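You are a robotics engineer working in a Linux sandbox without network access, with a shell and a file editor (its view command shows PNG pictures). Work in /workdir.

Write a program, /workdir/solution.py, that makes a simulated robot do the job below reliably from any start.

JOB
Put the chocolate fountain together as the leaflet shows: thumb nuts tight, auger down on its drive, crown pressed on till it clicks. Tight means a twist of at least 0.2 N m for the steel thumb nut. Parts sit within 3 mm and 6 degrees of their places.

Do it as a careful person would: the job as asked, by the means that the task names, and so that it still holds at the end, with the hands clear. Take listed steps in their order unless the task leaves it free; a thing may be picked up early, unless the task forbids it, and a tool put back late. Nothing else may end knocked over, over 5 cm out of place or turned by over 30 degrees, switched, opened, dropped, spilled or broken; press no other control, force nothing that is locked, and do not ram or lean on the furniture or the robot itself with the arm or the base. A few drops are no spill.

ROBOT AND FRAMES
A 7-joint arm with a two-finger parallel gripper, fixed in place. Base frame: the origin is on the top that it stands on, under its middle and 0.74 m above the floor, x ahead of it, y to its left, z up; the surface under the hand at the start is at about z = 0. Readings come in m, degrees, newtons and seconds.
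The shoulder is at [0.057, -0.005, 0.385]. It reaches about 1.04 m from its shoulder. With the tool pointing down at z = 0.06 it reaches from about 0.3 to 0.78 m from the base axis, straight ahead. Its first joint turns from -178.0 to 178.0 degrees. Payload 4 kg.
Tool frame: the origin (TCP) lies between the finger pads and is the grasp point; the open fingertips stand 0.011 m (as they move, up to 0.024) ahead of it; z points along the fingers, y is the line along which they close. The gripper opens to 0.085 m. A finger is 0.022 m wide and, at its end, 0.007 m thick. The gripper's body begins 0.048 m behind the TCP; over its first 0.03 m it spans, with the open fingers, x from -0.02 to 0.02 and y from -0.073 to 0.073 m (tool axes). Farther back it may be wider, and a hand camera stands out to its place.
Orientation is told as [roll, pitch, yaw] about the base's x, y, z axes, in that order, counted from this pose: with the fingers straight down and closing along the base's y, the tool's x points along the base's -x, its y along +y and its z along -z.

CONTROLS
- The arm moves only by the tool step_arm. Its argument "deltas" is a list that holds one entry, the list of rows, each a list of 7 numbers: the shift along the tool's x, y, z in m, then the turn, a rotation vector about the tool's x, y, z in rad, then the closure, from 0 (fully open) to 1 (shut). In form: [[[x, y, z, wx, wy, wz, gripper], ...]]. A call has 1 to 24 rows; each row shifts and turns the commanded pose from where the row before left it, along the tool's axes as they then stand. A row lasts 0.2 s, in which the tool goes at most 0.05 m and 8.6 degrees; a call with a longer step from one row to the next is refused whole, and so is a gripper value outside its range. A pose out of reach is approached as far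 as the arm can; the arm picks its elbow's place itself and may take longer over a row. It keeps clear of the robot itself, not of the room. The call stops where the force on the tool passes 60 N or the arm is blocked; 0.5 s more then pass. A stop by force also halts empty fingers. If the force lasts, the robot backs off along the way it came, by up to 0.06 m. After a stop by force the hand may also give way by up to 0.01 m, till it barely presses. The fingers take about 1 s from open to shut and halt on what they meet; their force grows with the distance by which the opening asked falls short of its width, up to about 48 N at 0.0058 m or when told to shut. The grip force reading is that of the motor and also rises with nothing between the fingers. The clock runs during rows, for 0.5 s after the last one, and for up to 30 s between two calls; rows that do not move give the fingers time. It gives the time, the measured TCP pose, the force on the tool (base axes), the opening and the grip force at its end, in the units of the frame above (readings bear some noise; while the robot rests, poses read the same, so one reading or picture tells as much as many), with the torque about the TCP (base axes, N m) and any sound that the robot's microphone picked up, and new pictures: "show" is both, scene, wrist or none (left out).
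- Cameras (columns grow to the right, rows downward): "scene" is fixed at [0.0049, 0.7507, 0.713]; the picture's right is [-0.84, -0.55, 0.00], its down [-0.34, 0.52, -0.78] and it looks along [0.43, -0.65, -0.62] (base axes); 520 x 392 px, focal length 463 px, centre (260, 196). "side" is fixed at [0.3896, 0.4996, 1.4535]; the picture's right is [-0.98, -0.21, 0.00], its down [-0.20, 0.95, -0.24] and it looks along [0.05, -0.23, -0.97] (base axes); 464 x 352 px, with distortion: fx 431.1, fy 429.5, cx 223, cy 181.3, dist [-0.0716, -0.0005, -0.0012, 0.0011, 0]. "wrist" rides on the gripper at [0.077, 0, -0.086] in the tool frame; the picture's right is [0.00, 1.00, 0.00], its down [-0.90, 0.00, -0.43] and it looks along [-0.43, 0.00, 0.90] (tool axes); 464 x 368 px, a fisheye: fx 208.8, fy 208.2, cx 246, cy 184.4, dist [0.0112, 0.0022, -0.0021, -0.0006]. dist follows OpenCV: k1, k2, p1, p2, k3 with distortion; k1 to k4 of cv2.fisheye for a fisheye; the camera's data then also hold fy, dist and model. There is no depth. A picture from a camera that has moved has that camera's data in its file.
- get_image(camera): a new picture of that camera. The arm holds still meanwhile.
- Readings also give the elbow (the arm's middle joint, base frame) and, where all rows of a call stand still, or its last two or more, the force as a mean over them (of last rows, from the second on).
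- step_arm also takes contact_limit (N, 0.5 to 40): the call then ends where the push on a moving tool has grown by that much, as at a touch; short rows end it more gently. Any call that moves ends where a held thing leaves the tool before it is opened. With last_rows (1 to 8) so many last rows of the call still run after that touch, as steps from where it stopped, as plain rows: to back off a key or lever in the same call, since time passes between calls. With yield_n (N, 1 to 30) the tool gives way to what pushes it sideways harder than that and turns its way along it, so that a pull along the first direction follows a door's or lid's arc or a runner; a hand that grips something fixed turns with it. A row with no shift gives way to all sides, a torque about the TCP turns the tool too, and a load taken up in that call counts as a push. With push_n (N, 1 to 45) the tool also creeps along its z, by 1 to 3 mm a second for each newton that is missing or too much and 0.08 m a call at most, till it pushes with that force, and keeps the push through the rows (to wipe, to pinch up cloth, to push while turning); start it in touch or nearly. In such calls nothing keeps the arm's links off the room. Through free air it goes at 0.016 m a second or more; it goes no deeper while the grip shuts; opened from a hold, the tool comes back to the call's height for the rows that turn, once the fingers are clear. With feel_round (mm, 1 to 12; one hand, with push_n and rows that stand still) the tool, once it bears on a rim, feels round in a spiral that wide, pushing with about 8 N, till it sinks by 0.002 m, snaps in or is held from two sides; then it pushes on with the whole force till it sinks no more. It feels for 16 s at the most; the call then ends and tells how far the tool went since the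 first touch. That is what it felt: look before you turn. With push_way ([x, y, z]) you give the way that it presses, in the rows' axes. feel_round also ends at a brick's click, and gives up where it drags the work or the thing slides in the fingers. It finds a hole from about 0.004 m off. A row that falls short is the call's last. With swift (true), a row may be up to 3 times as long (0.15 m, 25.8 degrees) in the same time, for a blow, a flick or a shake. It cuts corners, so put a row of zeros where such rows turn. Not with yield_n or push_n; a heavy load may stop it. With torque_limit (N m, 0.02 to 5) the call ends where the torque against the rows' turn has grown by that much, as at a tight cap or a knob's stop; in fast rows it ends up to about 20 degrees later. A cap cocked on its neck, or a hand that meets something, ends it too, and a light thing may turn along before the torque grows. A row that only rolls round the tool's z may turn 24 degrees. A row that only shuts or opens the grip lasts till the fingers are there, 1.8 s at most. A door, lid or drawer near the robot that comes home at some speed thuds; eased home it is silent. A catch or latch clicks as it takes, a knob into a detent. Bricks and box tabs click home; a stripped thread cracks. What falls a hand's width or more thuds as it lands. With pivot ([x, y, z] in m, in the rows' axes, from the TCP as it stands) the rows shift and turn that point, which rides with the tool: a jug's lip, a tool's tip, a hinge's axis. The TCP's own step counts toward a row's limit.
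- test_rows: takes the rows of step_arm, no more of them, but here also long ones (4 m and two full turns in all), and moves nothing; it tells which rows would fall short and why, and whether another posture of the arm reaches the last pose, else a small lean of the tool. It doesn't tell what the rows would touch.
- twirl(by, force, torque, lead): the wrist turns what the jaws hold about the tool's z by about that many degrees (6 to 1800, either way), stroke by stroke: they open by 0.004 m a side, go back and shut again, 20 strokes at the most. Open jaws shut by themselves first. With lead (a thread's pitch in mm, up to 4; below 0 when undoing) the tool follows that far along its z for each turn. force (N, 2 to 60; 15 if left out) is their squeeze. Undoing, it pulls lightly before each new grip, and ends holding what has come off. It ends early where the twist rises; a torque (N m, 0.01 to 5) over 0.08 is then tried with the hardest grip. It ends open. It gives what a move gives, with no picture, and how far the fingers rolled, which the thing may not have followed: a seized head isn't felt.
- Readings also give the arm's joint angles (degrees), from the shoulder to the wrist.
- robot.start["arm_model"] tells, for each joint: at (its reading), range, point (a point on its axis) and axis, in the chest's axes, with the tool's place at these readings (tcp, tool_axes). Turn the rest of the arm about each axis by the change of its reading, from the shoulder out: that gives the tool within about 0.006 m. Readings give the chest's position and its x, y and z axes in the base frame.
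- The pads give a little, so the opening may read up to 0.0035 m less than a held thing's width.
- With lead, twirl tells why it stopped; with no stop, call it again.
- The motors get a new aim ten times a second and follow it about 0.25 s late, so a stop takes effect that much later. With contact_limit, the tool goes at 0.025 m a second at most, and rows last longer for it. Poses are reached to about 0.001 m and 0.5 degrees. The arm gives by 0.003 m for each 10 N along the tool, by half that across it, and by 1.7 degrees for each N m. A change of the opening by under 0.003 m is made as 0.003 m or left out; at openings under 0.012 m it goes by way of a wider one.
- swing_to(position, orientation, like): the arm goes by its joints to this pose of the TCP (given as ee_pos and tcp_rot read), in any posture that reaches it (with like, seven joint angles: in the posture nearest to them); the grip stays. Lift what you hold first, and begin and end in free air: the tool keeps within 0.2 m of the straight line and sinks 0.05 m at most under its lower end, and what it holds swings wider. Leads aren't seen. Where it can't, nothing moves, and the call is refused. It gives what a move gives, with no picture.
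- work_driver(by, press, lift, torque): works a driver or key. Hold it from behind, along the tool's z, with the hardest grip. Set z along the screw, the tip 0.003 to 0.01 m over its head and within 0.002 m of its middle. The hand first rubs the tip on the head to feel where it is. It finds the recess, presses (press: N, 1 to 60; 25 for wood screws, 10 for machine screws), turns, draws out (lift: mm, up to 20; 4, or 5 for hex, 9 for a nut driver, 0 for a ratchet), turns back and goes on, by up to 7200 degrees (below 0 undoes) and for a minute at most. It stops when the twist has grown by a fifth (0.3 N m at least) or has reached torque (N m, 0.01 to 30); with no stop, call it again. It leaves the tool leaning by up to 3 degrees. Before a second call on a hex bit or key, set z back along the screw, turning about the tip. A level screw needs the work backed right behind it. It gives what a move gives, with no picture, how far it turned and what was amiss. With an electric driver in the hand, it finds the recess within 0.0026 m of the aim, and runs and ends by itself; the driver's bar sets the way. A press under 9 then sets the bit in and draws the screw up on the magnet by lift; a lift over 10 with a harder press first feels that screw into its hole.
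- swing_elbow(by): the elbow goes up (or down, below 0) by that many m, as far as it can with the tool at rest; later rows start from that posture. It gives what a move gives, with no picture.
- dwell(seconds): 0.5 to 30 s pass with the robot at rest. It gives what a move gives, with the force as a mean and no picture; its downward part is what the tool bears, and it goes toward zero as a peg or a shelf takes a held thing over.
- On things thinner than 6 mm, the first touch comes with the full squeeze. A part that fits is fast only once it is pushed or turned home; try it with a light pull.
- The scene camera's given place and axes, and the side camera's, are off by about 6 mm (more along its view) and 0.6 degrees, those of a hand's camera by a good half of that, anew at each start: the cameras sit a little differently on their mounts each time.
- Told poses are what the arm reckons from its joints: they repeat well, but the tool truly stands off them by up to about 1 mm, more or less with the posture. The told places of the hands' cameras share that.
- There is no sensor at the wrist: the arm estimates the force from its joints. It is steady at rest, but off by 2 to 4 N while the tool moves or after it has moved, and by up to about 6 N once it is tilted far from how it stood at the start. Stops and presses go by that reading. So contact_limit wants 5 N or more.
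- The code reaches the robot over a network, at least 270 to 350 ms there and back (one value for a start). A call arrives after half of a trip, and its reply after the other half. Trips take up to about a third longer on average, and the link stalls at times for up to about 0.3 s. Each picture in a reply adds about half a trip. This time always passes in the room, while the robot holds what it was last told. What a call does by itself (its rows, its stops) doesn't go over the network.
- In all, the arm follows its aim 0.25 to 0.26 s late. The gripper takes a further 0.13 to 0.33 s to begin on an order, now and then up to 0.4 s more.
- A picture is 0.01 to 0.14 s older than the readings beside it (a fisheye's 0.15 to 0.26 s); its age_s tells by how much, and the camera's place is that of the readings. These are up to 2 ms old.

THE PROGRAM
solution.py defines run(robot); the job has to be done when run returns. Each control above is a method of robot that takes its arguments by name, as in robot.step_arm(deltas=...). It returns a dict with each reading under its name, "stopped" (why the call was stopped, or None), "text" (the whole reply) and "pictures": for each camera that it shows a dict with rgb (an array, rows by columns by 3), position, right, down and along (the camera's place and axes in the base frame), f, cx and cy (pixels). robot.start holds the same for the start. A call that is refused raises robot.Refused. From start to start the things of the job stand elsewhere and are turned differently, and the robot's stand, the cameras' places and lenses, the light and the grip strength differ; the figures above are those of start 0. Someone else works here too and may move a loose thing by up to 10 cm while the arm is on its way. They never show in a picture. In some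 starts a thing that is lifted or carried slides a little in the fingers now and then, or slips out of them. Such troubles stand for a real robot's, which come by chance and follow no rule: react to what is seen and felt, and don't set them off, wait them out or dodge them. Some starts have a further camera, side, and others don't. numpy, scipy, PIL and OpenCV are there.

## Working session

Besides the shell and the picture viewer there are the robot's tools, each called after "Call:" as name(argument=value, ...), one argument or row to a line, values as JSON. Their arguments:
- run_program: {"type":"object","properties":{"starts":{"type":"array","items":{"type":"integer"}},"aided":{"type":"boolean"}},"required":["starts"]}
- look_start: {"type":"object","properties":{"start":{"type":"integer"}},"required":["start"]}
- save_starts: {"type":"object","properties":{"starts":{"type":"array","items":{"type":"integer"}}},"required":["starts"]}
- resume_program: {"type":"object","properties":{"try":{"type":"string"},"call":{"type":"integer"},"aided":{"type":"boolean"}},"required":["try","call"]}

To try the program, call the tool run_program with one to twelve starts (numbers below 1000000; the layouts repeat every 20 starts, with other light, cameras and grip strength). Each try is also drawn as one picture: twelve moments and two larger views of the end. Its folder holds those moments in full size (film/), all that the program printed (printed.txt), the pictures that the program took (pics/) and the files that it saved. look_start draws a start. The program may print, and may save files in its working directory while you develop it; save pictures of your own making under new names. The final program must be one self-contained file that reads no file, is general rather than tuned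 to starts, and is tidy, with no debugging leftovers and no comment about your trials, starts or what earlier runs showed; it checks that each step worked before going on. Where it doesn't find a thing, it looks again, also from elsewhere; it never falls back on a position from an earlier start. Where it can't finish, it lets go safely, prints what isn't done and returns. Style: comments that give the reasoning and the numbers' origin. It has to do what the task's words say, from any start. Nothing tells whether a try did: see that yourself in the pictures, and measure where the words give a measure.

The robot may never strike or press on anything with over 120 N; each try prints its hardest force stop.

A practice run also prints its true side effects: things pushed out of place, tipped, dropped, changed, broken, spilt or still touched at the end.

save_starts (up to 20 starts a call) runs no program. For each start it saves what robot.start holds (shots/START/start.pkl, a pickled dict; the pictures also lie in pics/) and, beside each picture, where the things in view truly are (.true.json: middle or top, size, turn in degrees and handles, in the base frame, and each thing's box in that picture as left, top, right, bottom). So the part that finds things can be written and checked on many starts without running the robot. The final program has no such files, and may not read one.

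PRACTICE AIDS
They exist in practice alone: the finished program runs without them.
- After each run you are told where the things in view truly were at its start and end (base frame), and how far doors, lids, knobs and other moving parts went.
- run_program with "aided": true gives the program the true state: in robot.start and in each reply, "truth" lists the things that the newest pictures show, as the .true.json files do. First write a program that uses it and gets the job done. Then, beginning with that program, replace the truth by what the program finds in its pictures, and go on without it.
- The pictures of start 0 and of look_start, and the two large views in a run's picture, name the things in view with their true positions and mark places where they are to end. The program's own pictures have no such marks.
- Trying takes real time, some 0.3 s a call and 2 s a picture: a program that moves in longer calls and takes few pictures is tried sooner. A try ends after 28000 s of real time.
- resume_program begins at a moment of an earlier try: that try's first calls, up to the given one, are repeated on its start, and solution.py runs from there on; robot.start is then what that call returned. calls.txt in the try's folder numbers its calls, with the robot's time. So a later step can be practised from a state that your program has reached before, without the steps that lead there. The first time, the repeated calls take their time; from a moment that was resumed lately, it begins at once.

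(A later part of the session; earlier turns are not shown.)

Call:
run_program(
  starts=[0,2,3,4,5,6,7,8,9,10,11,12],
  aided=true,
)

```text
start 0: the program ran to its end; ended at 654 s after 471 calls; force stops 0; side effects: none; picture: runs/017_start0/film.png
truly, at the start (base frame, m): chocolate fountain base middle [0.485, -0.026, 0.047], turned 127.0 degrees; shaft seal middle [0.368, 0.204, 0.024], turned 108.0 degrees; fountain column middle [0.168, 0.185, 0.105], turned 108.0 degrees; fountain auger middle [0.129, 0.304, 0.104], turned 108.0 degrees; large fountain tier middle [0.731, -0.268, 0.025], turned 133.0 degrees; spacer sleeve middle [0.282, 0.178, 0.032], turned 108.0 degrees; middle fountain tier middle [0.727, -0.112, 0.025], turned 133.0 degrees; spacer sleeve middle [0.254, 0.261, 0.032], turned 108.0 degrees; small fountain tier middle [0.856, -0.172, 0.025], turned 133.0 degrees; fountain crown middle [0.226, 0.345, 0.034], turned 108.0 degrees; steel thumb nut middle [0.342, 0.28, 0.028], turned 108.0 degrees; steel thumb nut middle [0.317, 0.356, 0.028], turned 108.0 degrees; fountain tray middle [0.746, -0.185, 0.006], turned 133.0 degrees
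truly, at the end (base frame, m): chocolate fountain base middle [0.485, -0.026, 0.047], turned 126.0 degrees; shaft seal middle [0.486, -0.026, 0.064], turned 78.0 degrees; fountain column middle [0.486, -0.026, 0.157], turned 126.0 degrees; fountain auger middle [0.485, -0.025, 0.168], turned -54.0 degrees; large fountain tier middle [0.486, -0.026, 0.121], turned 128.0 degrees; spacer sleeve middle [0.486, -0.027, 0.154], turned 108.0 degrees; middle fountain tier middle [0.486, -0.027, 0.164], turned 128.0 degrees; spacer sleeve middle [0.486, -0.026, 0.197], turned 33.0 degrees; small fountain tier middle [0.486, -0.026, 0.207], turned -169.0 degrees; fountain crown middle [0.486, -0.026, 0.246], turned -8.0 degrees; steel thumb nut middle [0.455, 0.016, 0.09], turned 59.0 degrees; steel thumb nut middle [0.516, -0.068, 0.09], turned 38.0 degrees; fountain leaflet middle [0.361, -0.331, 0.133], turned 152.0 degrees
xxxxxxxxxxxxxxxxxxxxxxxxxxxxxxxxxxxxxxxxxxxxxxxxxxxxxxxxxxxxxxxxxxxxxxxxxxxxxxxxxxxxxxxxxxxxxxxxxxxxxxxxxxxxxxxxxxxxxxxxxxxxxxxxxxxxxxxxxxxxxxxxxxxxxxxxxxxxxxxxxxxxxxxxxxxxxxxxxxxxxxxxxxxxxxxxxxxxxxxxxxxxxxxxxxxxxxxxxxxxxxxxxxxxxxxxxxxxxxxxxxxxxxxxxxxxxxxxxxxxxxxxxxxxxxxxxxxxxxxxxxxxxxxxxxxxxxxxxxxxxxxxxxxxxxxxxxxxxxxxxxxxxxxxxxxxxxxxxxxxxxxxxxxxxxxxxxxxxxxxxxxxxxxxxxxxxxxxxxxxxxxxxxxxxxxxxxxxxxxxxxxxxxxxxxxxxxxxxxxxxxxxxxxxxxxxxxxxxxxxxxxxxxxxxxxxxxxxxxxxxxxxxxxxxxxxxxxxxxxxxxxxxxxxxxxxxxxxxxxxxxxxxxxxxxxxxxxxxxxxxxxxxxxxxxxxxxxxxxxxxxxxxxxxxxxxxxxxxxxxxxxxxxxxxxxxxxxxxxxxxxxxxxxxxxxxxxxxxxxxxxxxxxxxxxxxxxxxxxxxxxxxxxxxxxxxxxxxxxxxxxxxxxxxxxxxxxxxxxxxxxxxxxxxxxxxxxxxxxxxxxxxxxxxxxxxxxxxxxxxxxxxxxxxxxxxxxxxxxxxxxxxxxxxxxxxxxxxxxxxxxxxxxxxxxxxxxxxxxxxxxxxxxxxxxxxxxxxxxxxxxxxxxxxxxxxxxxxxxxxxxxxxxxxxxxxxxxxxxxxxxxxxxxxxxxxxxxxxxxxxxxxxxxxxxxxxxxxxxxxxxxxxxxxxxxxxxxxxxxxxxxxxxxxxxxxxxxxxxxxxxxxxxxxxxxxxxxxxxxxxxxxxxxxxxxxxxxxxxxxxxxxxxxxxxxxxxxxxxxxxxxxxxxxxxxxxxxxxxxxxxxxxxxxxxxxxxxxxxxxxxxxxxxxxxxxxxxxxxxxxxxxxxxxxxxxxxxxxxxxxxxxxxxxxxxxxxxxxxxxxxxxxxxxxxxxxxxxxxxxxxxxxxxxxxxxxxxxxxxxxxxxxxxxxxxxxxxxxxxxxxxxxxxxxxxxxxxxxxxxxxxxxxxxxxxxxxxxxxxxxxxxxxxxxxxxxxxxxxxxxxxxxxxxxxxxxxxxxxxxxxxxxxxxxxxxxxxxxxxxxxxxxxxxxxxxxxxxxxxxxxxxxxxxxxxxxxxxxxxxxxxxxxxxxxxxxxxxxxxxxxxxxxxxxxxxxxxxxxxxxxxxxxxxxxxxxxxxxxxxxxxxxxxxxxxxxxxxxxxxxxxxxxxxxxxxxxxxxxxxxxxxxxxxxxxxxxxxxxxxxxxxxxxxxxxxxxxxxxxxxxxxxxxxxxxxxxxxxxxxxxxxxxxxxxxxxxxxxxxxxxxxxxxxxxxxxxxxxxxxxxxxx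xxxxxxxxxxxxxxxxxxxxxxxxxxxxxxxxxxxxxxxxxxxxxxxxxxxxxxxxxxxxxxxxxxxxxxxxxxxxxxxxxxxxxxxxxxxxxxxxxxxxxxxxxxxxxxxxxxxxxxxxxxxxxxxxxxxxxxxxxxxxxxxxxxxxxxxxxxxxxxxxxxxxxxxxxxxxxxxxxxxxxxxxxxxxxxxxxxxxxxxxxxxxxxxxxxxxxxxxxxxxxxxxxxxxxxxxxxxxxxxxxxxxxxxxxxxxxxxxxxxxxxxxxxxxxxxxxxxxxxxxxxxxxxxxxxxxxxxxxxxxxxxxxxxxxxxxxxxxxxxxxxxxxxxxxxxxxxxxxxxxxxxxxxxxxxxxxxxxxxxxxxxxxxxxxxxxxxxxxxxxxxxxxxxxxxxxxxxxxxxxxxxxxxxxxxxxxxxxxxxxxxxxxxxxxxxxxxxxxxxxxxxxxxxxxxxxxxxxxxxxxxxxxxxxxxxxxxxxxxxxxxxxxxxxxxxxxxxxxxxxxxxxxxxxxxxxxxxxxxxxxxxxxxxxxxxxxxxxxxxxxxxxxxxxxxxxxxxxxxxxxxxxxxxxxxxxxxxxxxxxxxxxxxxxxxxxxxxxxxxxxxxxxxxxxxxxxxxxxxxxxxxxxxxxxxxxxxxxxxxxxxxxxxxxxxxxxxxxxxxxxxxxxxxxxxxxxxxxxxxxxxxxxxxxxxxxxxxxxxxxxxxxxxxxxxxxxxxxxxxxxxxxxxxxxxxxxxxxxxxxxxxxxxxxxxxxxxxxxxxxxxxxxxxxxxxxxxxxxxxxxxxxxxxxxxxxxxxxxxxxxxxxxxxxxxxxxxxxxxxxxxxxxxxxxxxxxxxxxxxxxxxxxxxxxxxxxxxxxxxxxxxxxxxxxxxxxxxxxxxxxxxxxxxxxxxxxxxxxxxxxxxxxxxxxxxxxxxxxxxxxxxxxxxxxxxxxxxxxxxxxxxxxxxxxxxxxxxxxxxxxxxxxxxxxxxxxxxxxxxxxxxxxxxxxxxxxxxxxxxxxxxxxxxxxxxxxxxxxxxxxxxxxxxxxxxxxx

start 2: the program crashed; ended at 9 s after 6 calls; force stops 0; side effects: none; picture: runs/017_start2/film.png
truly, at the start (base frame, m): chocolate fountain base middle [0.379, 0.115, 0.047], turned 46.0 degrees; shaft seal middle [0.289, 0.346, 0.024], turned 131.0 degrees; fountain column middle [0.112, 0.253, 0.105], turned 131.0 degrees; fountain auger middle [0.03, 0.348, 0.104], turned 131.0 degrees; large fountain tier middle [0.658, -0.189, 0.025], turned 142.0 degrees; spacer sleeve middle [0.22, 0.289, 0.032], turned 131.0 degrees; middle fountain tier middle [0.628, -0.036, 0.025], turned 142.0 degrees; spacer sleeve middle [0.162, 0.356, 0.032], turned 131.0 degrees; small fountain tier middle [0.766, -0.074, 0.025],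 turned 142.0 degrees; fountain crown middle [0.105, 0.423, 0.034], turned 131.0 degrees; steel thumb nut middle [0.237, 0.407, 0.028], turned 131.0 degrees; steel thumb nut middle [0.185, 0.468, 0.028], turned 131.0 degrees; fountain parts board middle [0.155, 0.349, 0.01], turned 131.0 degrees
truly, at the end (base frame, m): chocolate fountain base middle [0.379, 0.115, 0.047], turned 46.0 degrees; shaft seal middle [0.289, 0.346, 0.024], turned 131.0 degrees; fountain column middle [0.112, 0.253, 0.105], turned 131.0 degrees; fountain auger middle [0.03, 0.348, 0.104], turned 131.0 degrees; large fountain tier middle [0.658, -0.189, 0.025], turned 142.0 degrees; spacer sleeve middle [0.22, 0.289, 0.032], turned 131.0 degrees; middle fountain tier middle [0.628, -0.036, 0.025], turned 142.0 degrees; spacer sleeve middle [0.162, 0.356, 0.032], turned 131.0 degrees; small fountain tier middle [0.766, -0.074, 0.025], turned 142.0 degrees; fountain crown middle [0.105, 0.423, 0.034], turned 131.0 degrees; steel thumb nut middle [0.237, 0.407, 0.028], turned 131.0 degrees; steel thumb nut middle [0.185, 0.468, 0.028], turned 131.0 degrees
Traceback (most recent call last):
  File "solution.py", line 605, in run
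    look('tray',at(j.foot['tray'],0.02),0.4,al(bearing(-j.foot['tray'])),(0,10,20))
                   ~~~~~~^^^^^^^^
KeyError: 'tray'

start 3: the program crashed; ended at 9 s after 6 calls; force stops 0; side effects: none; picture: runs/017_start3/film.png
truly, at the start (base frame, m): chocolate fountain base middle [0.483, 0.181, 0.047], turned 137.0 degrees; shaft seal middle [0.337, 0.374, 0.024], turned 133.0 degrees; fountain column middle [0.163, 0.274, 0.105], turned 133.0 degrees; fountain auger middle [0.078, 0.366, 0.104], turned 133.0 degrees; large fountain tier middle [0.653, -0.106, 0.025], turned 139.0 degrees; spacer sleeve middle [0.269, 0.314, 0.032], turned 133.0 degrees; middle fountain tier middle [0.632, 0.049, 0.025], turned 139.0 degrees; spacer sleeve middle [0.209, 0.379, 0.032], turned 133.0 degrees; small fountain tier middle [0.767, 0.003, 0.025], turned 139.0 degrees; fountain crown middle [0.149, 0.443, 0.034], turned 133.0 degrees; steel thumb nut middle [0.282, 0.433, 0.028], turned 133.0 degrees; steel thumb nut middle [0.228, 0.491, 0.028], turned 133.0 degrees; fountain parts board middle [0.202, 0.372, 0.01], turned 133.0 degrees
truly, at the end (base frame, m): chocolate fountain base middle [0.483, 0.181, 0.047], turned 137.0 degrees; shaft seal middle [0.337, 0.374, 0.024], turned 133.0 degrees; fountain column middle [0.163, 0.274, 0.105], turned 133.0 degrees; fountain auger middle [0.078, 0.366, 0.104], turned 133.0 degrees; large fountain tier middle [0.653, -0.106, 0.025], turned 139.0 degrees; spacer sleeve middle [0.269, 0.314, 0.032], turned 133.0 degrees; middle fountain tier middle [0.632, 0.049, 0.025], turned 139.0 degrees; spacer sleeve middle [0.209, 0.379, 0.032], turned 133.0 degrees; small fountain tier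 middle [0.767, 0.003, 0.025], turned 139.0 degrees; fountain crown middle [0.149, 0.443, 0.034], turned 133.0 degrees; steel thumb nut middle [0.282, 0.433, 0.028], turned 133.0 degrees; steel thumb nut middle [0.228, 0.491, 0.028], turned 133.0 degrees
Traceback (most recent call last):
  File "solution.py", line 605, in run
    look('tray',at(j.foot['tray'],0.02),0.4,al(bearing(-j.foot['tray'])),(0,10,20))
                   ~~~~~~^^^^^^^^
KeyError: 'tray'

start 4: the program crashed; ended at 10 s after 6 calls; force stops 0; side effects: none; picture: runs/017_start4/film.png
truly, at the start (base frame, m): chocolate fountain base middle [0.544, 0.123, 0.047], turned 99.0 degrees; shaft seal middle [0.377, 0.353, 0.024], turned 146.0 degrees; fountain column middle [0.231, 0.216, 0.105], turned 146.0 degrees; fountain auger middle [0.127, 0.285, 0.104], turned 146.0 degrees; large fountain tier middle [0.745, -0.219, 0.025], turned 131.0 degrees; spacer sleeve middle [0.325, 0.279, 0.032], turned 146.0 degrees; middle fountain tier middle [0.743, -0.063, 0.025], turned 131.0 degrees; spacer sleeve middle [0.252, 0.328, 0.032], turned 146.0 degrees; small fountain tier middle [0.872, -0.125, 0.025], turned 131.0 degrees; fountain crown middle [0.179, 0.377, 0.034], turned 146.0 degrees; steel thumb nut middle [0.31, 0.397, 0.028], turned 146.0 degrees; steel thumb nut middle [0.244, 0.442, 0.028], turned 146.0 degrees; fountain parts board middle [0.246, 0.32, 0.01], turned 146.0 degrees
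truly, at the end (base frame, m): chocolate fountain base middle [0.544, 0.123, 0.047], turned 99.0 degrees; shaft seal middle [0.377, 0.353, 0.024], turned 146.0 degrees; fountain column middle [0.231, 0.216, 0.105], turned 146.0 degrees; fountain auger middle [0.127, 0.285, 0.104], turned 146.0 degrees; large fountain tier middle [0.745, -0.219, 0.025], turned 131.0 degrees; spacer sleeve middle [0.325, 0.279, 0.032], turned 146.0 degrees; middle fountain tier middle [0.743, -0.063, 0.025], turned 131.0 degrees; spacer sleeve middle [0.252, 0.328, 0.032], turned 146.0 degrees; small fountain tier middle [0.872, -0.125, 0.025], turned 131.0 degrees; fountain crown middle [0.179, 0.377, 0.034], turned 146.0 degrees; steel thumb nut middle [0.31, 0.397, 0.028], turned 146.0 degrees; steel thumb nut middle [0.244, 0.442, 0.028], turned 146.0 degrees
Traceback (most recent call last):
  File "solution.py", line 605, in run
    look('tray',at(j.foot['tray'],0.02),0.4,al(bearing(-j.foot['tray'])),(0,10,20))
                   ~~~~~~^^^^^^^^
KeyError: 'tray'

start 5: the program crashed; ended at 8 s after 6 calls; force stops 0; side effects: none; picture: runs/017_start5/film.png
truly, at the start (base frame, m): chocolate fountain base middle [0.471, 0.09, 0.047], turned -121.0 degrees; shaft seal middle [0.393, 0.286, 0.024], turned 128.0 degrees; fountain column middle [0.212, 0.2, 0.105], turned 128.0 degrees; fountain auger middle [0.135, 0.298, 0.104], turned 128.0 degrees; large fountain tier middle [0.724, -0.191, 0.025], turned 130.0 degrees; spacer sleeve middle [0.321, 0.231, 0.032], turned 128.0 degrees; middle fountain tier middle [0.728, -0.035, 0.025], turned 130.0 degrees; spacer sleeve middle [0.267, 0.3, 0.032], turned 128.0 degrees; small fountain tier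 middle [0.854, -0.102, 0.025], turned 130.0 degrees; fountain crown middle [0.212, 0.369, 0.034], turned 128.0 degrees; steel thumb nut middle [0.344, 0.348, 0.028], turned 128.0 degrees; steel thumb nut middle [0.294, 0.411, 0.028], turned 128.0 degrees; fountain parts board middle [0.259, 0.294, 0.01], turned 128.0 degrees
truly, at the end (base frame, m): chocolate fountain base middle [0.471, 0.09, 0.047], turned -121.0 degrees; shaft seal middle [0.393, 0.286, 0.024], turned 128.0 degrees; fountain column middle [0.212, 0.2, 0.105], turned 128.0 degrees; fountain auger middle [0.135, 0.298, 0.104], turned 128.0 degrees; large fountain tier middle [0.724, -0.191, 0.025], turned 130.0 degrees; spacer sleeve middle [0.321, 0.231, 0.032], turned 128.0 degrees; middle fountain tier middle [0.728, -0.035, 0.025], turned 130.0 degrees; spacer sleeve middle [0.267, 0.3, 0.032], turned 128.0 degrees; small fountain tier middle [0.854, -0.102, 0.025], turned 130.0 degrees; fountain crown middle [0.212, 0.369, 0.034], turned 128.0 degrees; steel thumb nut middle [0.344, 0.348, 0.028], turned 128.0 degrees; steel thumb nut middle [0.294, 0.411, 0.028], turned 128.0 degrees
Traceback (most recent call last):
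  File "solution.py", line 605, in run
    look('tray',at(j.foot['tray'],0.02),0.4,al(bearing(-j.foot['tray'])),(0,10,20))
                   ~~~~~~^^^^^^^^
KeyError: 'tray'

start 6: the program crashed; ended at 9 s after 6 calls; force stops 0; side effects: none; picture: runs/017_start6/film.png
truly, at the start (base frame, m): chocolate fountain base middle [0.458, 0.157, 0.047], turned 33.0 degrees; shaft seal middle [0.343, 0.316, 0.024], turned 131.0 degrees; fountain column middle [0.165, 0.224, 0.105], turned 131.0 degrees; fountain auger middle [0.084, 0.319, 0.104], turned 131.0 degrees; large fountain tier middle [0.685, -0.141, 0.025], turned 139.0 degrees; spacer sleeve middle [0.273, 0.259, 0.032], turned 131.0 degrees; middle fountain tier middle [0.663, 0.014, 0.025], turned 139.0 degrees; spacer sleeve middle [0.216, 0.326, 0.032], turned 131.0 degrees; small fountain tier middle [0.799, -0.032, 0.025], turned 139.0 degrees; fountain crown middle [0.158, 0.393, 0.034], turned 131.0 degrees; steel thumb nut middle [0.291, 0.377, 0.028], turned 131.0 degrees; steel thumb nut middle [0.239, 0.438, 0.028], turned 131.0 degrees; fountain parts board middle [0.208, 0.32, 0.01], turned 131.0 degrees
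truly, at the end (base frame, m): chocolate fountain base middle [0.458, 0.157, 0.047], turned 33.0 degrees; shaft seal middle [0.343, 0.316, 0.024], turned 131.0 degrees; fountain column middle [0.165, 0.224, 0.105], turned 131.0 degrees; fountain auger middle [0.084, 0.319, 0.104], turned 131.0 degrees; large fountain tier middle [0.685, -0.141, 0.025], turned 139.0 degrees; spacer sleeve middle [0.273, 0.259, 0.032], turned 131.0 degrees; middle fountain tier middle [0.663, 0.014, 0.025], turned 139.0 degrees; spacer sleeve middle [0.216, 0.326, 0.032], turned 131.0 degrees; small fountain tier middle [0.799, -0.032, 0.025], turned 139.0 degrees; fountain crown middle [0.158, 0.393, 0.034], turned 131.0 degrees; steel thumb nut middle [0.291, 0.377, 0.028], turned 131.0 degrees; steel thumb nut middle [0.239, 0.438, 0.028], turned 131.0 degrees
Traceback (most recent call last):
  File "solution.py", line 605, in run
    look('tray',at(j.foot['tray'],0.02),0.4,al(bearing(-j.foot['tray'])),(0,10,20))
                   ~~~~~~^^^^^^^^
KeyError: 'tray'

start 7: the program ran to its end; ended at 727 s after 474 calls; force stops 0; side effects: none; picture: runs/017_start7/film.png
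truly, at the start (base frame, m): chocolate fountain base middle [0.572, 0.135, 0.047], turned -39.0 degrees; shaft seal middle [0.42, 0.313, 0.024], turned 135.0 degrees; fountain column middle [0.249, 0.208, 0.105], turned 135.0 degrees; fountain auger middle [0.162, 0.297, 0.104], turned 135.0 degrees; large fountain tier middle [0.689, -0.205, 0.025], turned 134.0 degrees; spacer sleeve middle [0.354, 0.251, 0.032], turned 135.0 degrees; middle fountain tier middle [0.679, -0.049, 0.025], turned 134.0 degrees; spacer sleeve middle [0.293, 0.314, 0.032], turned 135.0 degrees; small fountain tier middle [0.811, -0.105, 0.025], turned 134.0 degrees; fountain crown middle [0.231, 0.377, 0.034], turned 135.0 degrees; steel thumb nut middle [0.364, 0.37, 0.028], turned 135.0 degrees; steel thumb nut middle [0.308, 0.427, 0.028], turned 135.0 degrees; fountain leaflet middle [0.372, -0.271, 0.133], turned 143.0 degrees; fountain tray middle [0.7, -0.121, 0.006], turned 134.0 degrees
truly, at the end (base frame, m): chocolate fountain base middle [0.572, 0.135, 0.047], turned -38.0 degrees; shaft seal middle [0.573, 0.136, 0.064], turned 105.0 degrees; fountain column middle [0.572, 0.135, 0.157], turned 142.0 degrees; fountain auger middle [0.573, 0.135, 0.168], turned 56.0 degrees; large fountain tier middle [0.572, 0.135, 0.121], turned 165.0 degrees; spacer sleeve middle [0.573, 0.136, 0.154], turned 135.0 degrees; middle fountain tier middle [0.573, 0.136, 0.164], turned -178.0 degrees; spacer sleeve middle [0.572, 0.135, 0.197], turned 75.0 degrees; small fountain tier middle [0.572, 0.135, 0.207], turned 179.0 degrees; fountain crown middle [0.572, 0.135, 0.246], turned 63.0 degrees; steel thumb nut middle [0.613, 0.103, 0.09], turned 117.0 degrees; steel thumb nut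 middle [0.531, 0.167, 0.09], turned 73.0 degrees; fountain tray middle [0.7, -0.121, 0.006], turned 134.0 degrees
xxxxxxxxxxxxxxxxxxxxxxxxxxxxxxxxxxxxxxxxxxxxxxxxxxxxxxxxxxxxxxxxxxxxxxxxxxxxxxxxxxxxxxxxxxxxxxxxxxxxxxxxxxxxxxxxxxxxxxxxxxxxxxxxxxxxxxxxxxxxxxxxxxxxxxxxxxxxxxxxxxxxxxxxxxxxxxxxxxxxxxxxxxxxxxxxxxxxxxxxxxxxxxxxxxxxxxxxxxxxxxxxxxxxxxxxxxxxxxxxxxxxxxxxxxxxxxxxxxxxxxxxxxxxxxxxxxxxxxxxxxxxxxxxxxxxxxxxxxxxxxxxxxxxxxxxxxxxxxxxxxxxxxxxxxxxxxxxxxxxxxxxxxxxxxxxxxxxxxxxxxxxxxxxxxxxxxxxxxxxxxxxxxxxxxxxxxxxxxxxxxxxxxxxxxxxxxxxxxxxxxxxxxxxxxxxxxxxxxxxxxxxxxxxxxxxxxxxxxxxxxxxxxxxxxxxxxxxxxxxxxxxxxxxxxxxxxxxxxxxxxxxxxxxxxxxxxxxxxxxxxxxxxxxxxxxxxxxxxxxxxxxxxxxxxxxxxxxxxxxxxxxxxxxxxxxxxxxxxxxxxxxxxxxxxxxxxxxxxxxxxxxxxxxxxxxxxxxxxxxxxxxxxxxxxxxxxxxxxxxxxxxxxxxxxxxxxxxxxxxxxxxxxxxxxxxxxxxxxxxxxxxxxxxxxxxxxxxxxxxxxxxxxxxxxxxxxxxxxxxxxxxxxxxxxxxxxxxxxxxxxxxxxxxxxxxxxxxxxxxxxxxxxxxxxxxxxxxxxxxxxxxxxxxxxxxxxxxxxxxxxxxxxxxxxxxxxxxxxxxxxxxxxxxxxxxxxxxxxxxxxxxxxxxxxxxxxxxxxxxxxxxxxxxxxxxxxxxxxxxxxxxxxxxxxxxxxxxxxxxxxxxxxxxxxxxxxxxxxxxxxxxxxxxxxxxxxxxxxxxxxxxxxxxxxxxxxxxxxxxxxxxxxxxxxxxxxxxxxxxxxxxxxxxxxxxxxxxxxxxxxxxxxxxxxxxxxxxxxxxxxxxxxxxxxxxxxxxxxxxxxxxxxxxxxxxxxxxxxxxxxxxxxxxxxxxxxxxxxxxxxxxxxxxxxxxxxxxxxxxxxxxxxxxxxxxxxxxxxxxxxxxxxxxxxxxxxxxxxxxxxxxxxxxxxxxxxxxxxxxxxxxxxxxxxxxxxxxxxxxxxxxxxxxxxxxxxxxxxxxxxxxxxxxxxxxxxxxxxxxxxxxxxxxxxxxxxxxxxxxxxxxxxxxxxxxxxxxxxxxxxxxxxxxxxxxxxxxxxxxxxxxxxxxxxxxxxxxxxxxxxxxxxxxxxxxxxxxxxxxxxxxxxxxxxxxxxxxxxxxxxxxxxxxxxxxxxxxxxxxxxxxxxxxxxxxxxxxxxxxxxxxxxxxxxxxxxxxxxxxxxxxxxxxxxxxxxxxxxxxxxxxxxxxxxxxxxxxxxxxxxxxxxxxxxxxxxxxxxxxxxxxxxxxxxxxxxxxxxxxxxxxxxxxxxxxxxxxxxxxxxxxxxxxxxxxxxxxxxxxxxxxxxxxxxxxxxxxxxxxxxxxxxxxxxxxxxxxxxxxxxxxxxxxxxxxxxxxxxxxxxxxxxxxxxxxxxxxxxxxxxxxxxxxxxxxxxxxxxxxxxxxxxxxxxxxxxxxxxxxxxxxxxxxxxxxxxxxxxxxxxxxxxxxxxxxxxxxxxxxxxxxxxxxxxxxxxxxxxxxxxxxxxxxxxxxxxxxxxxxxxxxxxxxxxxxxxxxxxxxxxxxxxxxxxxxxxxxxxxxxxxxxxxxxxxxxxxxxxxxxxxxxxxxxxxxxxxxxxxxxxxxxxxxxxxxxxxxxxxxxxxxxxxxxxxxxxxxxxxxxxxxxxxxxxxxxxxxxxxxxxxxxxxxxxxxxxxxxxxxxxxxxxxxxxxxxxxxxxxxxxxxxxxxxxxxxxxxxxxxxxxxxxxxxxxxxxxxxxxxxxxxxxxxxxxxxxxxxxxxxxxxxxxxxxxxxxxxxxxxxxxxxxxxxxxxxxxxxxxxxxxxxxxxxxxxxxxxxxxxxxxxxxxxxxxxxxxxxxxxxxxxxxxxxxxxxxxxxxxxxxxxxxxxxxxxxxxxxxxxxxxxxxxxxxxxxxxxxxxxxxxxxxxxxxxxxxxxxxxxxxxxxxxxxxxxxxxxxxxxxxxxxxxxxxxxxxxxxxxxxxxxxxxxxxxxxxxxxxxxxxxxxxxxxxxxxxxxxxxxxxxxxxxxxxxxxxxxxxxxxxxxxxxxxxxxxxxxxxxxxxxxxxxxxxxxxxxxxxxxxxxxxxxxxxxxxxxxxxxxxxxxx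xxxxxxxxxxxxxxxxxxxxxxxxxxxxxxxxxxxxxxxxxxxxxxxxxxxxxxxxxxxxxxxxxxxxxxxxxxxxxxxxxxxxxxxxxxxxxxxxxxxxxxxxxxxxxxxxxxxxxxxxxxxxxxxxxxxxxxxxxxxxxxxxxxxxxxxxxxxxxxxxxxxxxxxxxxxxxxxxxxxxxxxxxxxxxxxxxxxxxxxxxxxxxxxxxxxxxx

start 8: the program crashed; ended at 9 s after 6 calls; force stops 0; side effects: none; picture: runs/017_start8/film.png
truly, at the start (base frame, m): chocolate fountain base middle [0.462, 0.135, 0.047], turned 113.0 degrees; shaft seal middle [0.342, 0.325, 0.024], turned 127.0 degrees; fountain column middle [0.158, 0.244, 0.105], turned 127.0 degrees; fountain auger middle [0.084, 0.344, 0.104], turned 127.0 degrees; large fountain tier middle [0.642, -0.215, 0.025], turned 128.0 degrees; spacer sleeve middle [0.268, 0.273, 0.032], turned 127.0 degrees; middle fountain tier middle [0.649, -0.059, 0.025], turned 128.0 degrees; spacer sleeve middle [0.216, 0.343, 0.032], turned 127.0 degrees; small fountain tier middle [0.774, -0.129, 0.025], turned 128.0 degrees; fountain crown middle [0.163, 0.414, 0.034], turned 127.0 degrees; steel thumb nut middle [0.294, 0.389, 0.028], turned 127.0 degrees; steel thumb nut middle [0.246, 0.453, 0.028], turned 127.0 degrees; fountain parts board middle [0.208, 0.337, 0.01], turned 127.0 degrees
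truly, at the end (base frame, m): chocolate fountain base middle [0.462, 0.135, 0.047], turned 113.0 degrees; shaft seal middle [0.342, 0.325, 0.024], turned 127.0 degrees; fountain column middle [0.158, 0.244, 0.105], turned 127.0 degrees; fountain auger middle [0.084, 0.344, 0.104], turned 127.0 degrees; large fountain tier middle [0.642, -0.215, 0.025], turned 128.0 degrees; spacer sleeve middle [0.268, 0.273, 0.032], turned 127.0 degrees; middle fountain tier middle [0.649, -0.059, 0.025], turned 128.0 degrees; spacer sleeve middle [0.216, 0.343, 0.032], turned 127.0 degrees; small fountain tier middle [0.774, -0.129, 0.025], turned 128.0 degrees; fountain crown middle [0.163, 0.414, 0.034], turned 127.0 degrees; steel thumb nut middle [0.294, 0.389, 0.028], turned 127.0 degrees; steel thumb nut middle [0.246, 0.453, 0.028], turned 127.0 degrees
Traceback (most recent call last):
  File "solution.py", line 605, in run
    look('tray',at(j.foot['tray'],0.02),0.4,al(bearing(-j.foot['tray'])),(0,10,20))
                   ~~~~~~^^^^^^^^
KeyError: 'tray'

start 9: the program ran to its end; ended at 682 s after 461 calls; force stops 0; side effects: none; picture: runs/017_start9/film.png
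truly, at the start (base frame, m): chocolate fountain base middle [0.444, -0.143, 0.047], turned -114.0 degrees; shaft seal middle [0.432, 0.097, 0.024], turned 96.0 degrees; fountain column middle [0.233, 0.121, 0.105], turned 96.0 degrees; fountain auger middle [0.22, 0.245, 0.104], turned 96.0 degrees; large fountain tier middle [0.388, -0.544, 0.025], turned 96.0 degrees; spacer sleeve middle [0.342, 0.089, 0.032], turned 96.0 degrees; middle fountain tier middle [0.478, -0.417, 0.025], turned 96.0 degrees; spacer sleeve middle [0.333, 0.177, 0.032], turned 96.0 degrees; small fountain tier middle [0.545, -0.543, 0.025], turned 96.0 degrees; fountain crown middle [0.323, 0.264, 0.034], turned 96.0 degrees; steel thumb nut middle [0.423, 0.177, 0.028], turned 96.0 degrees; steel thumb nut middle [0.414, 0.256, 0.028], turned 96.0 degrees; fountain leaflet middle [0.131, -0.449, 0.133], turned 88.0 degrees; fountain tray middle [0.449, -0.486, 0.006], turned 96.0 degrees
truly, at the end (base frame, m): chocolate fountain base middle [0.444, -0.143, 0.047], turned -114.0 degrees; shaft seal middle [0.444, -0.143, 0.064], turned 67.0 degrees; fountain column middle [0.443, -0.143, 0.157], turned 66.0 degrees; fountain auger middle [0.444, -0.143, 0.168], turned 72.0 degrees; large fountain tier middle [0.443, -0.143, 0.121], turned 107.0 degrees; spacer sleeve middle [0.442, -0.143, 0.154], turned 80.0 degrees; middle fountain tier middle [0.443, -0.143, 0.164], turned 110.0 degrees; spacer sleeve middle [0.442, -0.143, 0.197], turned 82.0 degrees; small fountain tier middle [0.442, -0.143, 0.207], turned 85.0 degrees; fountain crown middle [0.443, -0.143, 0.246], turned 173.0 degrees; steel thumb nut middle [0.423, -0.19, 0.09], turned 167.0 degrees; steel thumb nut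 middle [0.464, -0.095, 0.09], turned 20.0 degrees
xxxxxxxxxxxxxxxxxxxxxxxxxxxxxxxxxxxxxxxxxxxxxxxxxxxxxxxxxxxxxxxxxxxxxxxxxxxxxxxxxxxxxxxxxxxxxxxxxxxxxxxxxxxxxxxxxxxxxxxxxxxxxxxxxxxxxxxxxxxxxxxxxxxxxxxxxxxxxxxxxxxxxxxxxxxxxxxxxxxxxxxxxxxxxxxxxxxxxxxxxxxxxxxxxxxxxxxxxxxxxxxxxxxxxxxxxxxxxxxxxxxxxxxxxxxxxxxxxxxxxxxxxxxxxxxxxxxxxxxxxxxxxxxxxxxxxxxxxxxxxxxxxxxxxxxxxxxxxxxxxxxxxxxxxxxxxxxxxxxxxxxxxxxxxxxxxxxxxxxxxxxxxxxxxxxxxxxxxxxxxxxxxxxxxxxxxxxxxxxxxxxxxxxxxxxxxxxxxxxxxxxxxxxxxxxxxxxxxxxxxxxxxxxxxxxxxxxxxxxxxxxxxxxxxxxxxxxxxxxxxxxxxxxxxxxxxxxxxxxxxxxxxxxxxxxxxxxxxxxxxxxxxxxxxxxxxxxxxxxxxxxxxxxxxxxxxxxxxxxxxxxxxxxxxxxxxxxxxxxxxxxxxxxxxxxxxxxxxxxxxxxxxxxxxxxxxxxxxxxxxxxxxxxxxxxxxxxxxxxxxxxxxxxxxxxxxxxxxxxxxxxxxxxxxxxxxxxxxxxxxxxxxxxxxxxxxxxxxxxxxxxxxxxxxxxxxxxxxxxxxxxxxxxxxxxxxxxxxxxxxxxxxxxxxxxxxxxxxxxxxxxxxxxxxxxxxxxxxxxxxxxxxxxxxxxxxxxxxxxxxxxxxxxxxxxxxxxxxxxxxxxxxxxxxxxxxxxxxxxxxxxxxxxxxxxxxxxxxxxxxxxxxxxxxxxxxxxxxxxxxxxxxxxxxxxxxxxxxxxxxxxxxxxxxxxxxxxxxxxxxxxxxxxxxxxxxxxxxxxxxxxxxxxxxxxxxxxxxxxxxxxxxxxxxxxxxxxxxxxxxxxxxxxxxxxxxxxxxxxxxxxxxxxxxxxxxxxxxxxxxxxxxxxxxxxxxxxxxxxxxxxxxxxxxxxxxxxxxxxxxxxxxxxxxxxxxxxxxxxxxxxxxxxxxxxxxxxxxxxxxxxxxxxxxxxxxxxxxxxxxxxxxxxxxxxxxxxxxxxxxxxxxxxxxxxxxxxxxxxxxxxxxxxxxxxxxxxxxxxxxxxxxxxxxxxxxxxxxxxxxxxxxxxxxxxxxxxxxxxxxxxxxxxxxxxxxxxxxxxxxxxxxxxxxxxxxxxxxxxxxxxxxxxxxxxxxxxxxxxxxxxxxxxxxxxxxxxxxxxxxxxxxxxxxxxxxxxxxxxxxxxxxxxxxxxxxxxxxxxxxxxxxxxxxxxxxxxxxxxxxxxxxxxxxxxxxxxxxxxxxxxxxxxxxxxxxxxxxxxxxxxxxxxxxxxxxxxxxxxxxxxxxxxxxxxxxxxxxxxxxxxxxxxxxxxxxxxxxxxxxxxxxxxxxxxxxxxxxxxxxxxxxxxxxxxxxxxxxxxxxxxxxxxxxxxxxxxxxxxxxxxxxxxxxxxxxxxxxxxxxxxxxxxxxxxxxxxxxxxxxxxxxxxxxxxxxxxxxxxxxxxxxxxxxxxxxxxxxxxxxxxxxxxxxxxxxxxxxxxxxxxxxxxxxxxxxxxxxxxxxxxxxxxxxxxxxxxxxxxxxxxxxxxxxxxxxxxxxxxxxxxxxxxxxxxxxxxxxxxxxxxxxxxxxxxxxxxxxxxxxxxxxxxxxxxxxxxxxxxxxxxxxxxxxxxxxxxxxxxxxxxxxxxxxxxxxxxxxxxxxxxxxxxxxxxxxxxxxxxxxxxxxxxxxxxxxxxxxxxxxxxxxxxxxxxxxxxxxxxxxxxxxxxxxxxxxxxxxxxxxxxxxxxxxxxxxxxxxxxxxxxxxxxxxxxxxxxxxxxxxxxxxxxxxxxxxxxxxxxxxxxxxxxxxxxxxxxxxxxxxxxxxxxxxxxxxxxxxxxxxxxxxxxxxxxxxxxxxxxxxxxxxxxxxxxxxxxxxxxxxxxxxxxxxxxxxxxxxxxxxxxxxxxxxxxxxxxxxxxxxxxxxxxxxxxxxxxxxxxxxxxxxxxxxxxxxxxxxxxxxxxxxxxxxxxxxxxxxxxxxxxxxxxxxxxxxxxxxxxxxxxxxxxxxxxxxxxxxxxxxxxxxxxxxxxxxxxxxxxxxxxxxxxxxxxxxxxxxxxxxxxxxxxxxxxxxxxxxxxxxxxxxxxxxxxxxxxxxxxxxxxxxxxxxxxxxxxxxxxxxxxxxxxxxxxxxxxxxxxxxxxxxxxxxxxxxxxxxxxxxxxxxxxxxxxxxxxxxxxxxxxxxxxxxxxxxxxxxxxxxxxxxxxxxxxxxxxxxxxxxxxxxxxxx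xxxxxxxxxxxxxxxxxxxxxxxxxxxxxxxxxxxxxxxxxxxxxxxxxxxxxxxxxxxxxxxxxxxxxxxxxxxxxxxxxxxxxxxxxxxxxxxxxxxxxxxxxxxxxxxxxxxxxxxxxxxxxxxxxxxxxxxxxxxxxxxxxxxxxx

start 10: the program ran to its end; ended at 559 s after 388 calls; force stops 0; side effects: none; picture: runs/017_start10/film.png
truly, at the start (base frame, m): chocolate fountain base middle [0.419, -0.123, 0.047], turned -3.0 degrees; shaft seal middle [0.423, 0.112, 0.024], turned 88.0 degrees; fountain column middle [0.229, 0.162, 0.105], turned 88.0 degrees; fountain auger middle [0.233, 0.287, 0.104], turned 88.0 degrees; large fountain tier middle [0.351, -0.449, 0.025], turned 92.0 degrees; spacer sleeve middle [0.333, 0.116, 0.032], turned 88.0 degrees; middle fountain tier middle [0.449, -0.327, 0.025], turned 92.0 degrees; spacer sleeve middle [0.335, 0.204, 0.032], turned 88.0 degrees; small fountain tier middle [0.509, -0.457, 0.025], turned 92.0 degrees; fountain crown middle [0.338, 0.292, 0.034], turned 88.0 degrees; steel thumb nut middle [0.425, 0.192, 0.028], turned 88.0 degrees; steel thumb nut middle [0.427, 0.272, 0.028], turned 88.0 degrees; fountain tray middle [0.416, -0.394, 0.006], turned 92.0 degrees
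truly, at the end (base frame, m): chocolate fountain base middle [0.419, -0.123, 0.047], turned -3.0 degrees; shaft seal middle [0.419, -0.123, 0.064], turned 58.0 degrees; fountain column middle [0.418, -0.123, 0.157], turned -2.0 degrees; fountain auger middle [0.419, -0.123, 0.168], turned -7.0 degrees; large fountain tier middle [0.418, -0.123, 0.121], turned 135.0 degrees; spacer sleeve middle [0.419, -0.122, 0.154], turned 76.0 degrees; middle fountain tier middle [0.419, -0.122, 0.164], turned 122.0 degrees; spacer sleeve middle [0.418, -0.122, 0.197], turned 92.0 degrees; small fountain tier middle [0.418, -0.122, 0.207], turned 98.0 degrees; fountain crown middle [0.418, -0.123, 0.246], turned 8.0 degrees; steel thumb nut middle [0.471, -0.125, 0.09], turned 110.0 degrees; steel thumb nut middle [0.427, 0.272, 0.028], turned 88.0 degrees
xxxxxxxxxxxxxxxxxxxxxxxxxxxxxxxxxxxxxxxxxxxxxxxxxxxxxxxxxxxxxxxxxxxxxxxxxxxxxxxxxxxxxxxxxxxxxxxxxxxxxxxxxxxxxxxxxxxxxxxxxxxxxxxxxxxxxxxxxxxxxxxxxxxxxxxxxxxxxxxxxxxxxxxxxxxxxxxxxxxxxxxxxxxxxxxxxxxxxxxxxxxxxxxxxxxxxxxxxxxxxxxxxxxxxxxxxxxxxxxxxxxxxxxxxxxxxxxxxxxxxxxxxxxxxxxxxxxxxxxxxxxxxxxxxxxxxxxxxxxxxxxxxxxxxxxxxxxxxxxxxxxxxxxxxxxxxxxxxxxxxxxxxxxxxxxxxxxxxxxxxxxxxxxxxxxxxxxxxxxxxxxxxxxxxxxxxxxxxxxxxxxxxxxxxxxxxxxxxxxxxxxxxxxxxxxxxxxxxxxxxxxxxxxxxxxxxxxxxxxxxxxxxxxxxxxxxxxxxxxxxxxxxxxxxxxxxxxxxxxxxxxxxxxxxxxxxxxxxxxxxxxxxxxxxxxxxxxxxxxxxxxxxxxxxxxxxxxxxxxxxxxxxxxxxxxxxxxxxxxxxxxxxxxxxxxxxxxxxxxxxxxxxxxxxxxxxxxxxxxxxxxxxxxxxxxxxxxxxxxxxxxxxxxxxxxxxxxxxxxxxxxxxxxxxxxxxxxxxxxxxxxxxxxxxxxxxxxxxxxxxxxxxxxxxxxxxxxxxxxxxxxxxxxxxxxxxxxxxxxxxxxxxxxxxxxxxxxxxxxxxxxxxxxxxxxxxxxxxxxxxxxxxxxxxxxxxxxxxxxxxxxxxxxxxxxxxxxxxxxxxxxxxxxxxxxxxxxxxxxxxxxxxxxxxxxxxxxxxxxxxxxxxxxxxxxxxxxxxxxxxxxxxxxxxxxxxxxxxxxxxxxxxxxxxxxxxxxxxxxxxxxxxxxxxxxxxxxxxxxxxxxxxxxxxxxxxxxxxxxxxxxxxxxxxxxxxxxxxxxxxxxxxxxxxxxxxxxxxxxxxxxxxxxxxxxxxxxxxxxxxxxxxxxxxxxxxxxxxxxxxxxxxxxxxxxxxxxxxxxxxxxxxxxxxxxxxxxxxxxxxxxxxxxxxxxxxxxxxxxxxxxxxxxxxxxxxxxxxxxxxxxxxxxxxxxxxxxxxxxxxxxxxxxxxxxxxxxxxxxxxxxxxxxxxxxxxxxxxxxxxxxxxxxxxxxxxxxxxxxxxxxxxxxxxxxxxxxxxxxxxxxxxxxxxxxxxxxxxxxxxxxxxxxxxxxxxxxxxxxxxxxxxxxxxxxxxxxxxxxxxxxxxxxxxxxxxxxxxxxxxxxxxxxxxxxxxxxxxxxxxxxxxxxxxxxxxxxxxxxxxxxxxxxxxxxxxxxxxxxxxxxxxxxxxxxxxxxxxxxxxxxxxxxxxxxxxxxxxxxxxxxxxxxxxxxxxxxxxxxxxxxxxxxxxxxxxxxxxxxxxxxxxxxxxxxxxxxxxxxxxxxxxxxxxxxxxxxxxxxxxxxxxxxxxxxxxxxxxxxxxxxxxxxxxxxxxxxxxxxxxxxxxxxxxxxxxxxxxxxx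xxxxxxxxxxxxxxxxxxxxxxxxxxxxxxxxxxxxxxxxxxxxxxxxxxxxxxxxxxxxxxxxxxxxxxxxxxxxxxxxxxxxxxxxxxxxxxxxxxxxxxxxxxxxxxxxxxxxxxxxxxxxxxxxxxxxxxxxxxxxxxxxxxxxxxxxxxxxxxxxxxxxxxxxxxxxxxxxxxxxxxxxxxxxxxxxxxxxxxxxxxxxxxxxxxxxxxxxxxxxxxxxxxxxxxxxxxxxxxxxxxxxxxxxxxxxxxxxxxxxxxxxxxxxxxxxxxxxxxxxxxxxxxxxxxxxxxxxxxxxxxxxxxxxxxxxxxxxxxxxxxxxxxxxxxxxxxxxxxxxxxxxxxxxxxxxxxxxxxxxxxxxxxxxxxxxxxxxxxxxxxxxxxxxxxxxxxxxxxxxxxxxxxxxxxxxxxxxxxxxxxxxxxxxxxxxxxxxxxxxxxxxxxxxxxxxxxxxxxxxxxxxxxxxxxxxxxxxxxxxxxxxxxxxxxxxxxxxxxxxxxxxxxxxxxxxxxxxxxxxxxxxxxxxxxxxxxxxxxxxxxxxxxxxxxxxxxxxxxxxxxxxxxxxxxxxxxxxxxxxxxxxxxxxxxxxxxxxxxxxxxxxxxxxxxxxxxxxxxxxxxxxxxxxxxxxxxxxxxxxxxxxxxxxxxxxxxxxxxxxxxxxxxxxxxxxxxxxxxxxxxxxxxxxxxxxxxxxxxxxxxxxxxxxxxxxxxxxxxxxxxxxxxxxxxxxxxxxxxxxxxxxxxxxxxxxxxxxxxxxxxxxxxxxxxxxxxxxxxxxxxxxxxxxxxxxxxxxxxxxxxxxxxxxxxxxxxxxxxxxxxxxxxxxxxxxxxxxxxxxxxxxxxxxxxxxxxxxxxxxxxxxxxxxxxxxxxxxxxxxxxxxxxxxxxxxxxxxxxxxxxxxxxxxxxxxxxxxxxxxxxxxxxxxxxxxxxxxxxxxxxxxxxxxxxxxxxxxxxx

start 11: the program crashed; ended at 9 s after 6 calls; force stops 0; side effects: none; picture: runs/017_start11/film.png
truly, at the start (base frame, m): chocolate fountain base middle [0.43, 0.345, 0.047], turned 9.0 degrees; shaft seal middle [0.23, 0.434, 0.024], turned 177.0 degrees; fountain column middle [0.174, 0.241, 0.105], turned 177.0 degrees; fountain auger middle [0.049, 0.248, 0.104], turned 177.0 degrees; large fountain tier middle [0.784, 0.307, 0.025], turned -178.0 degrees; spacer sleeve middle [0.223, 0.344, 0.032], turned 177.0 degrees; middle fountain tier middle [0.662, 0.405, 0.025], turned -178.0 degrees; spacer sleeve middle [0.135, 0.349, 0.032], turned 177.0 degrees; small fountain tier middle [0.792, 0.464, 0.025], turned -178.0 degrees; fountain crown middle [0.047, 0.353, 0.034], turned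 177.0 degrees; steel thumb nut middle [0.15, 0.438, 0.028], turned 177.0 degrees; steel thumb nut middle [0.07, 0.442, 0.028], turned 177.0 degrees; fountain parts board middle [0.134, 0.339, 0.01], turned 177.0 degrees
truly, at the end (base frame, m): chocolate fountain base middle [0.43, 0.345, 0.047], turned 9.0 degrees; shaft seal middle [0.23, 0.434, 0.024], turned 177.0 degrees; fountain column middle [0.174, 0.241, 0.105], turned 177.0 degrees; fountain auger middle [0.049, 0.248, 0.104], turned 177.0 degrees; large fountain tier middle [0.784, 0.307, 0.025], turned -178.0 degrees; spacer sleeve middle [0.223, 0.344, 0.032], turned 177.0 degrees; middle fountain tier middle [0.662, 0.405, 0.025], turned -178.0 degrees; spacer sleeve middle [0.135, 0.349, 0.032], turned 177.0 degrees; small fountain tier middle [0.792, 0.464, 0.025], turned -178.0 degrees; fountain crown middle [0.047, 0.353, 0.034], turned 177.0 degrees; steel thumb nut middle [0.15, 0.438, 0.028], turned 177.0 degrees; steel thumb nut middle [0.07, 0.442, 0.028], turned 177.0 degrees
Traceback (most recent call last):
  File "solution.py", line 605, in run
    look('tray',at(j.foot['tray'],0.02),0.4,al(bearing(-j.foot['tray'])),(0,10,20))
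                   ~~~~~~^^^^^^^^
KeyError: 'tray'

start 12: the program crashed; ended at 9 s after 6 calls; force stops 0; side effects: none; picture: runs/017_start12/film.png
truly, at the start (base frame, m): chocolate fountain base middle [0.425, 0.347, 0.047], turned 113.0 degrees; shaft seal middle [0.2, 0.471, 0.024], turned -179.0 degrees; fountain column middle [0.159, 0.275, 0.105], turned -179.0 degrees; fountain auger middle [0.034, 0.273, 0.104], turned -179.0 degrees; large fountain tier middle [0.78, 0.304, 0.025], turned 176.0 degrees; spacer sleeve middle [0.2, 0.381, 0.032], turned -179.0 degrees; middle fountain tier middle [0.67, 0.414, 0.025], turned 176.0 degrees; spacer sleeve middle [0.112, 0.379, 0.032], turned -179.0 degrees; small fountain tier middle [0.805, 0.459, 0.025], turned 176.0 degrees; fountain crown middle [0.024, 0.378, 0.034], turned -179.0 degrees; steel thumb nut middle [0.12, 0.47, 0.028], turned -179.0 degrees; steel thumb nut middle [0.04, 0.468, 0.028], turned -179.0 degrees; fountain parts board middle [0.112, 0.369, 0.01], turned -179.0 degrees
truly, at the end (base frame, m): chocolate fountain base middle [0.425, 0.347, 0.047], turned 113.0 degrees; shaft seal middle [0.2, 0.471, 0.024], turned -179.0 degrees; fountain column middle [0.159, 0.275, 0.105], turned -179.0 degrees; fountain auger middle [0.034, 0.273, 0.104], turned -179.0 degrees; large fountain tier middle [0.78, 0.304, 0.025], turned 176.0 degrees; spacer sleeve middle [0.2, 0.381, 0.032], turned -179.0 degrees; middle fountain tier middle [0.67, 0.414, 0.025], turned 176.0 degrees; spacer sleeve middle [0.112, 0.379, 0.032], turned -179.0 degrees; small fountain tier middle [0.805, 0.459, 0.025], turned 176.0 degrees; fountain crown middle [0.024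, 0.378, 0.034], turned -179.0 degrees; steel thumb nut middle [0.12, 0.47, 0.028], turned -179.0 degrees; steel thumb nut middle [0.04, 0.468, 0.028], turned -179.0 degrees
Traceback (most recent call last):
  File "solution.py", line 605, in run
    look('tray',at(j.foot['tray'],0.02),0.4,al(bearing(-j.foot['tray'])),(0,10,20))
                   ~~~~~~^^^^^^^^
KeyError: 'tray'
```

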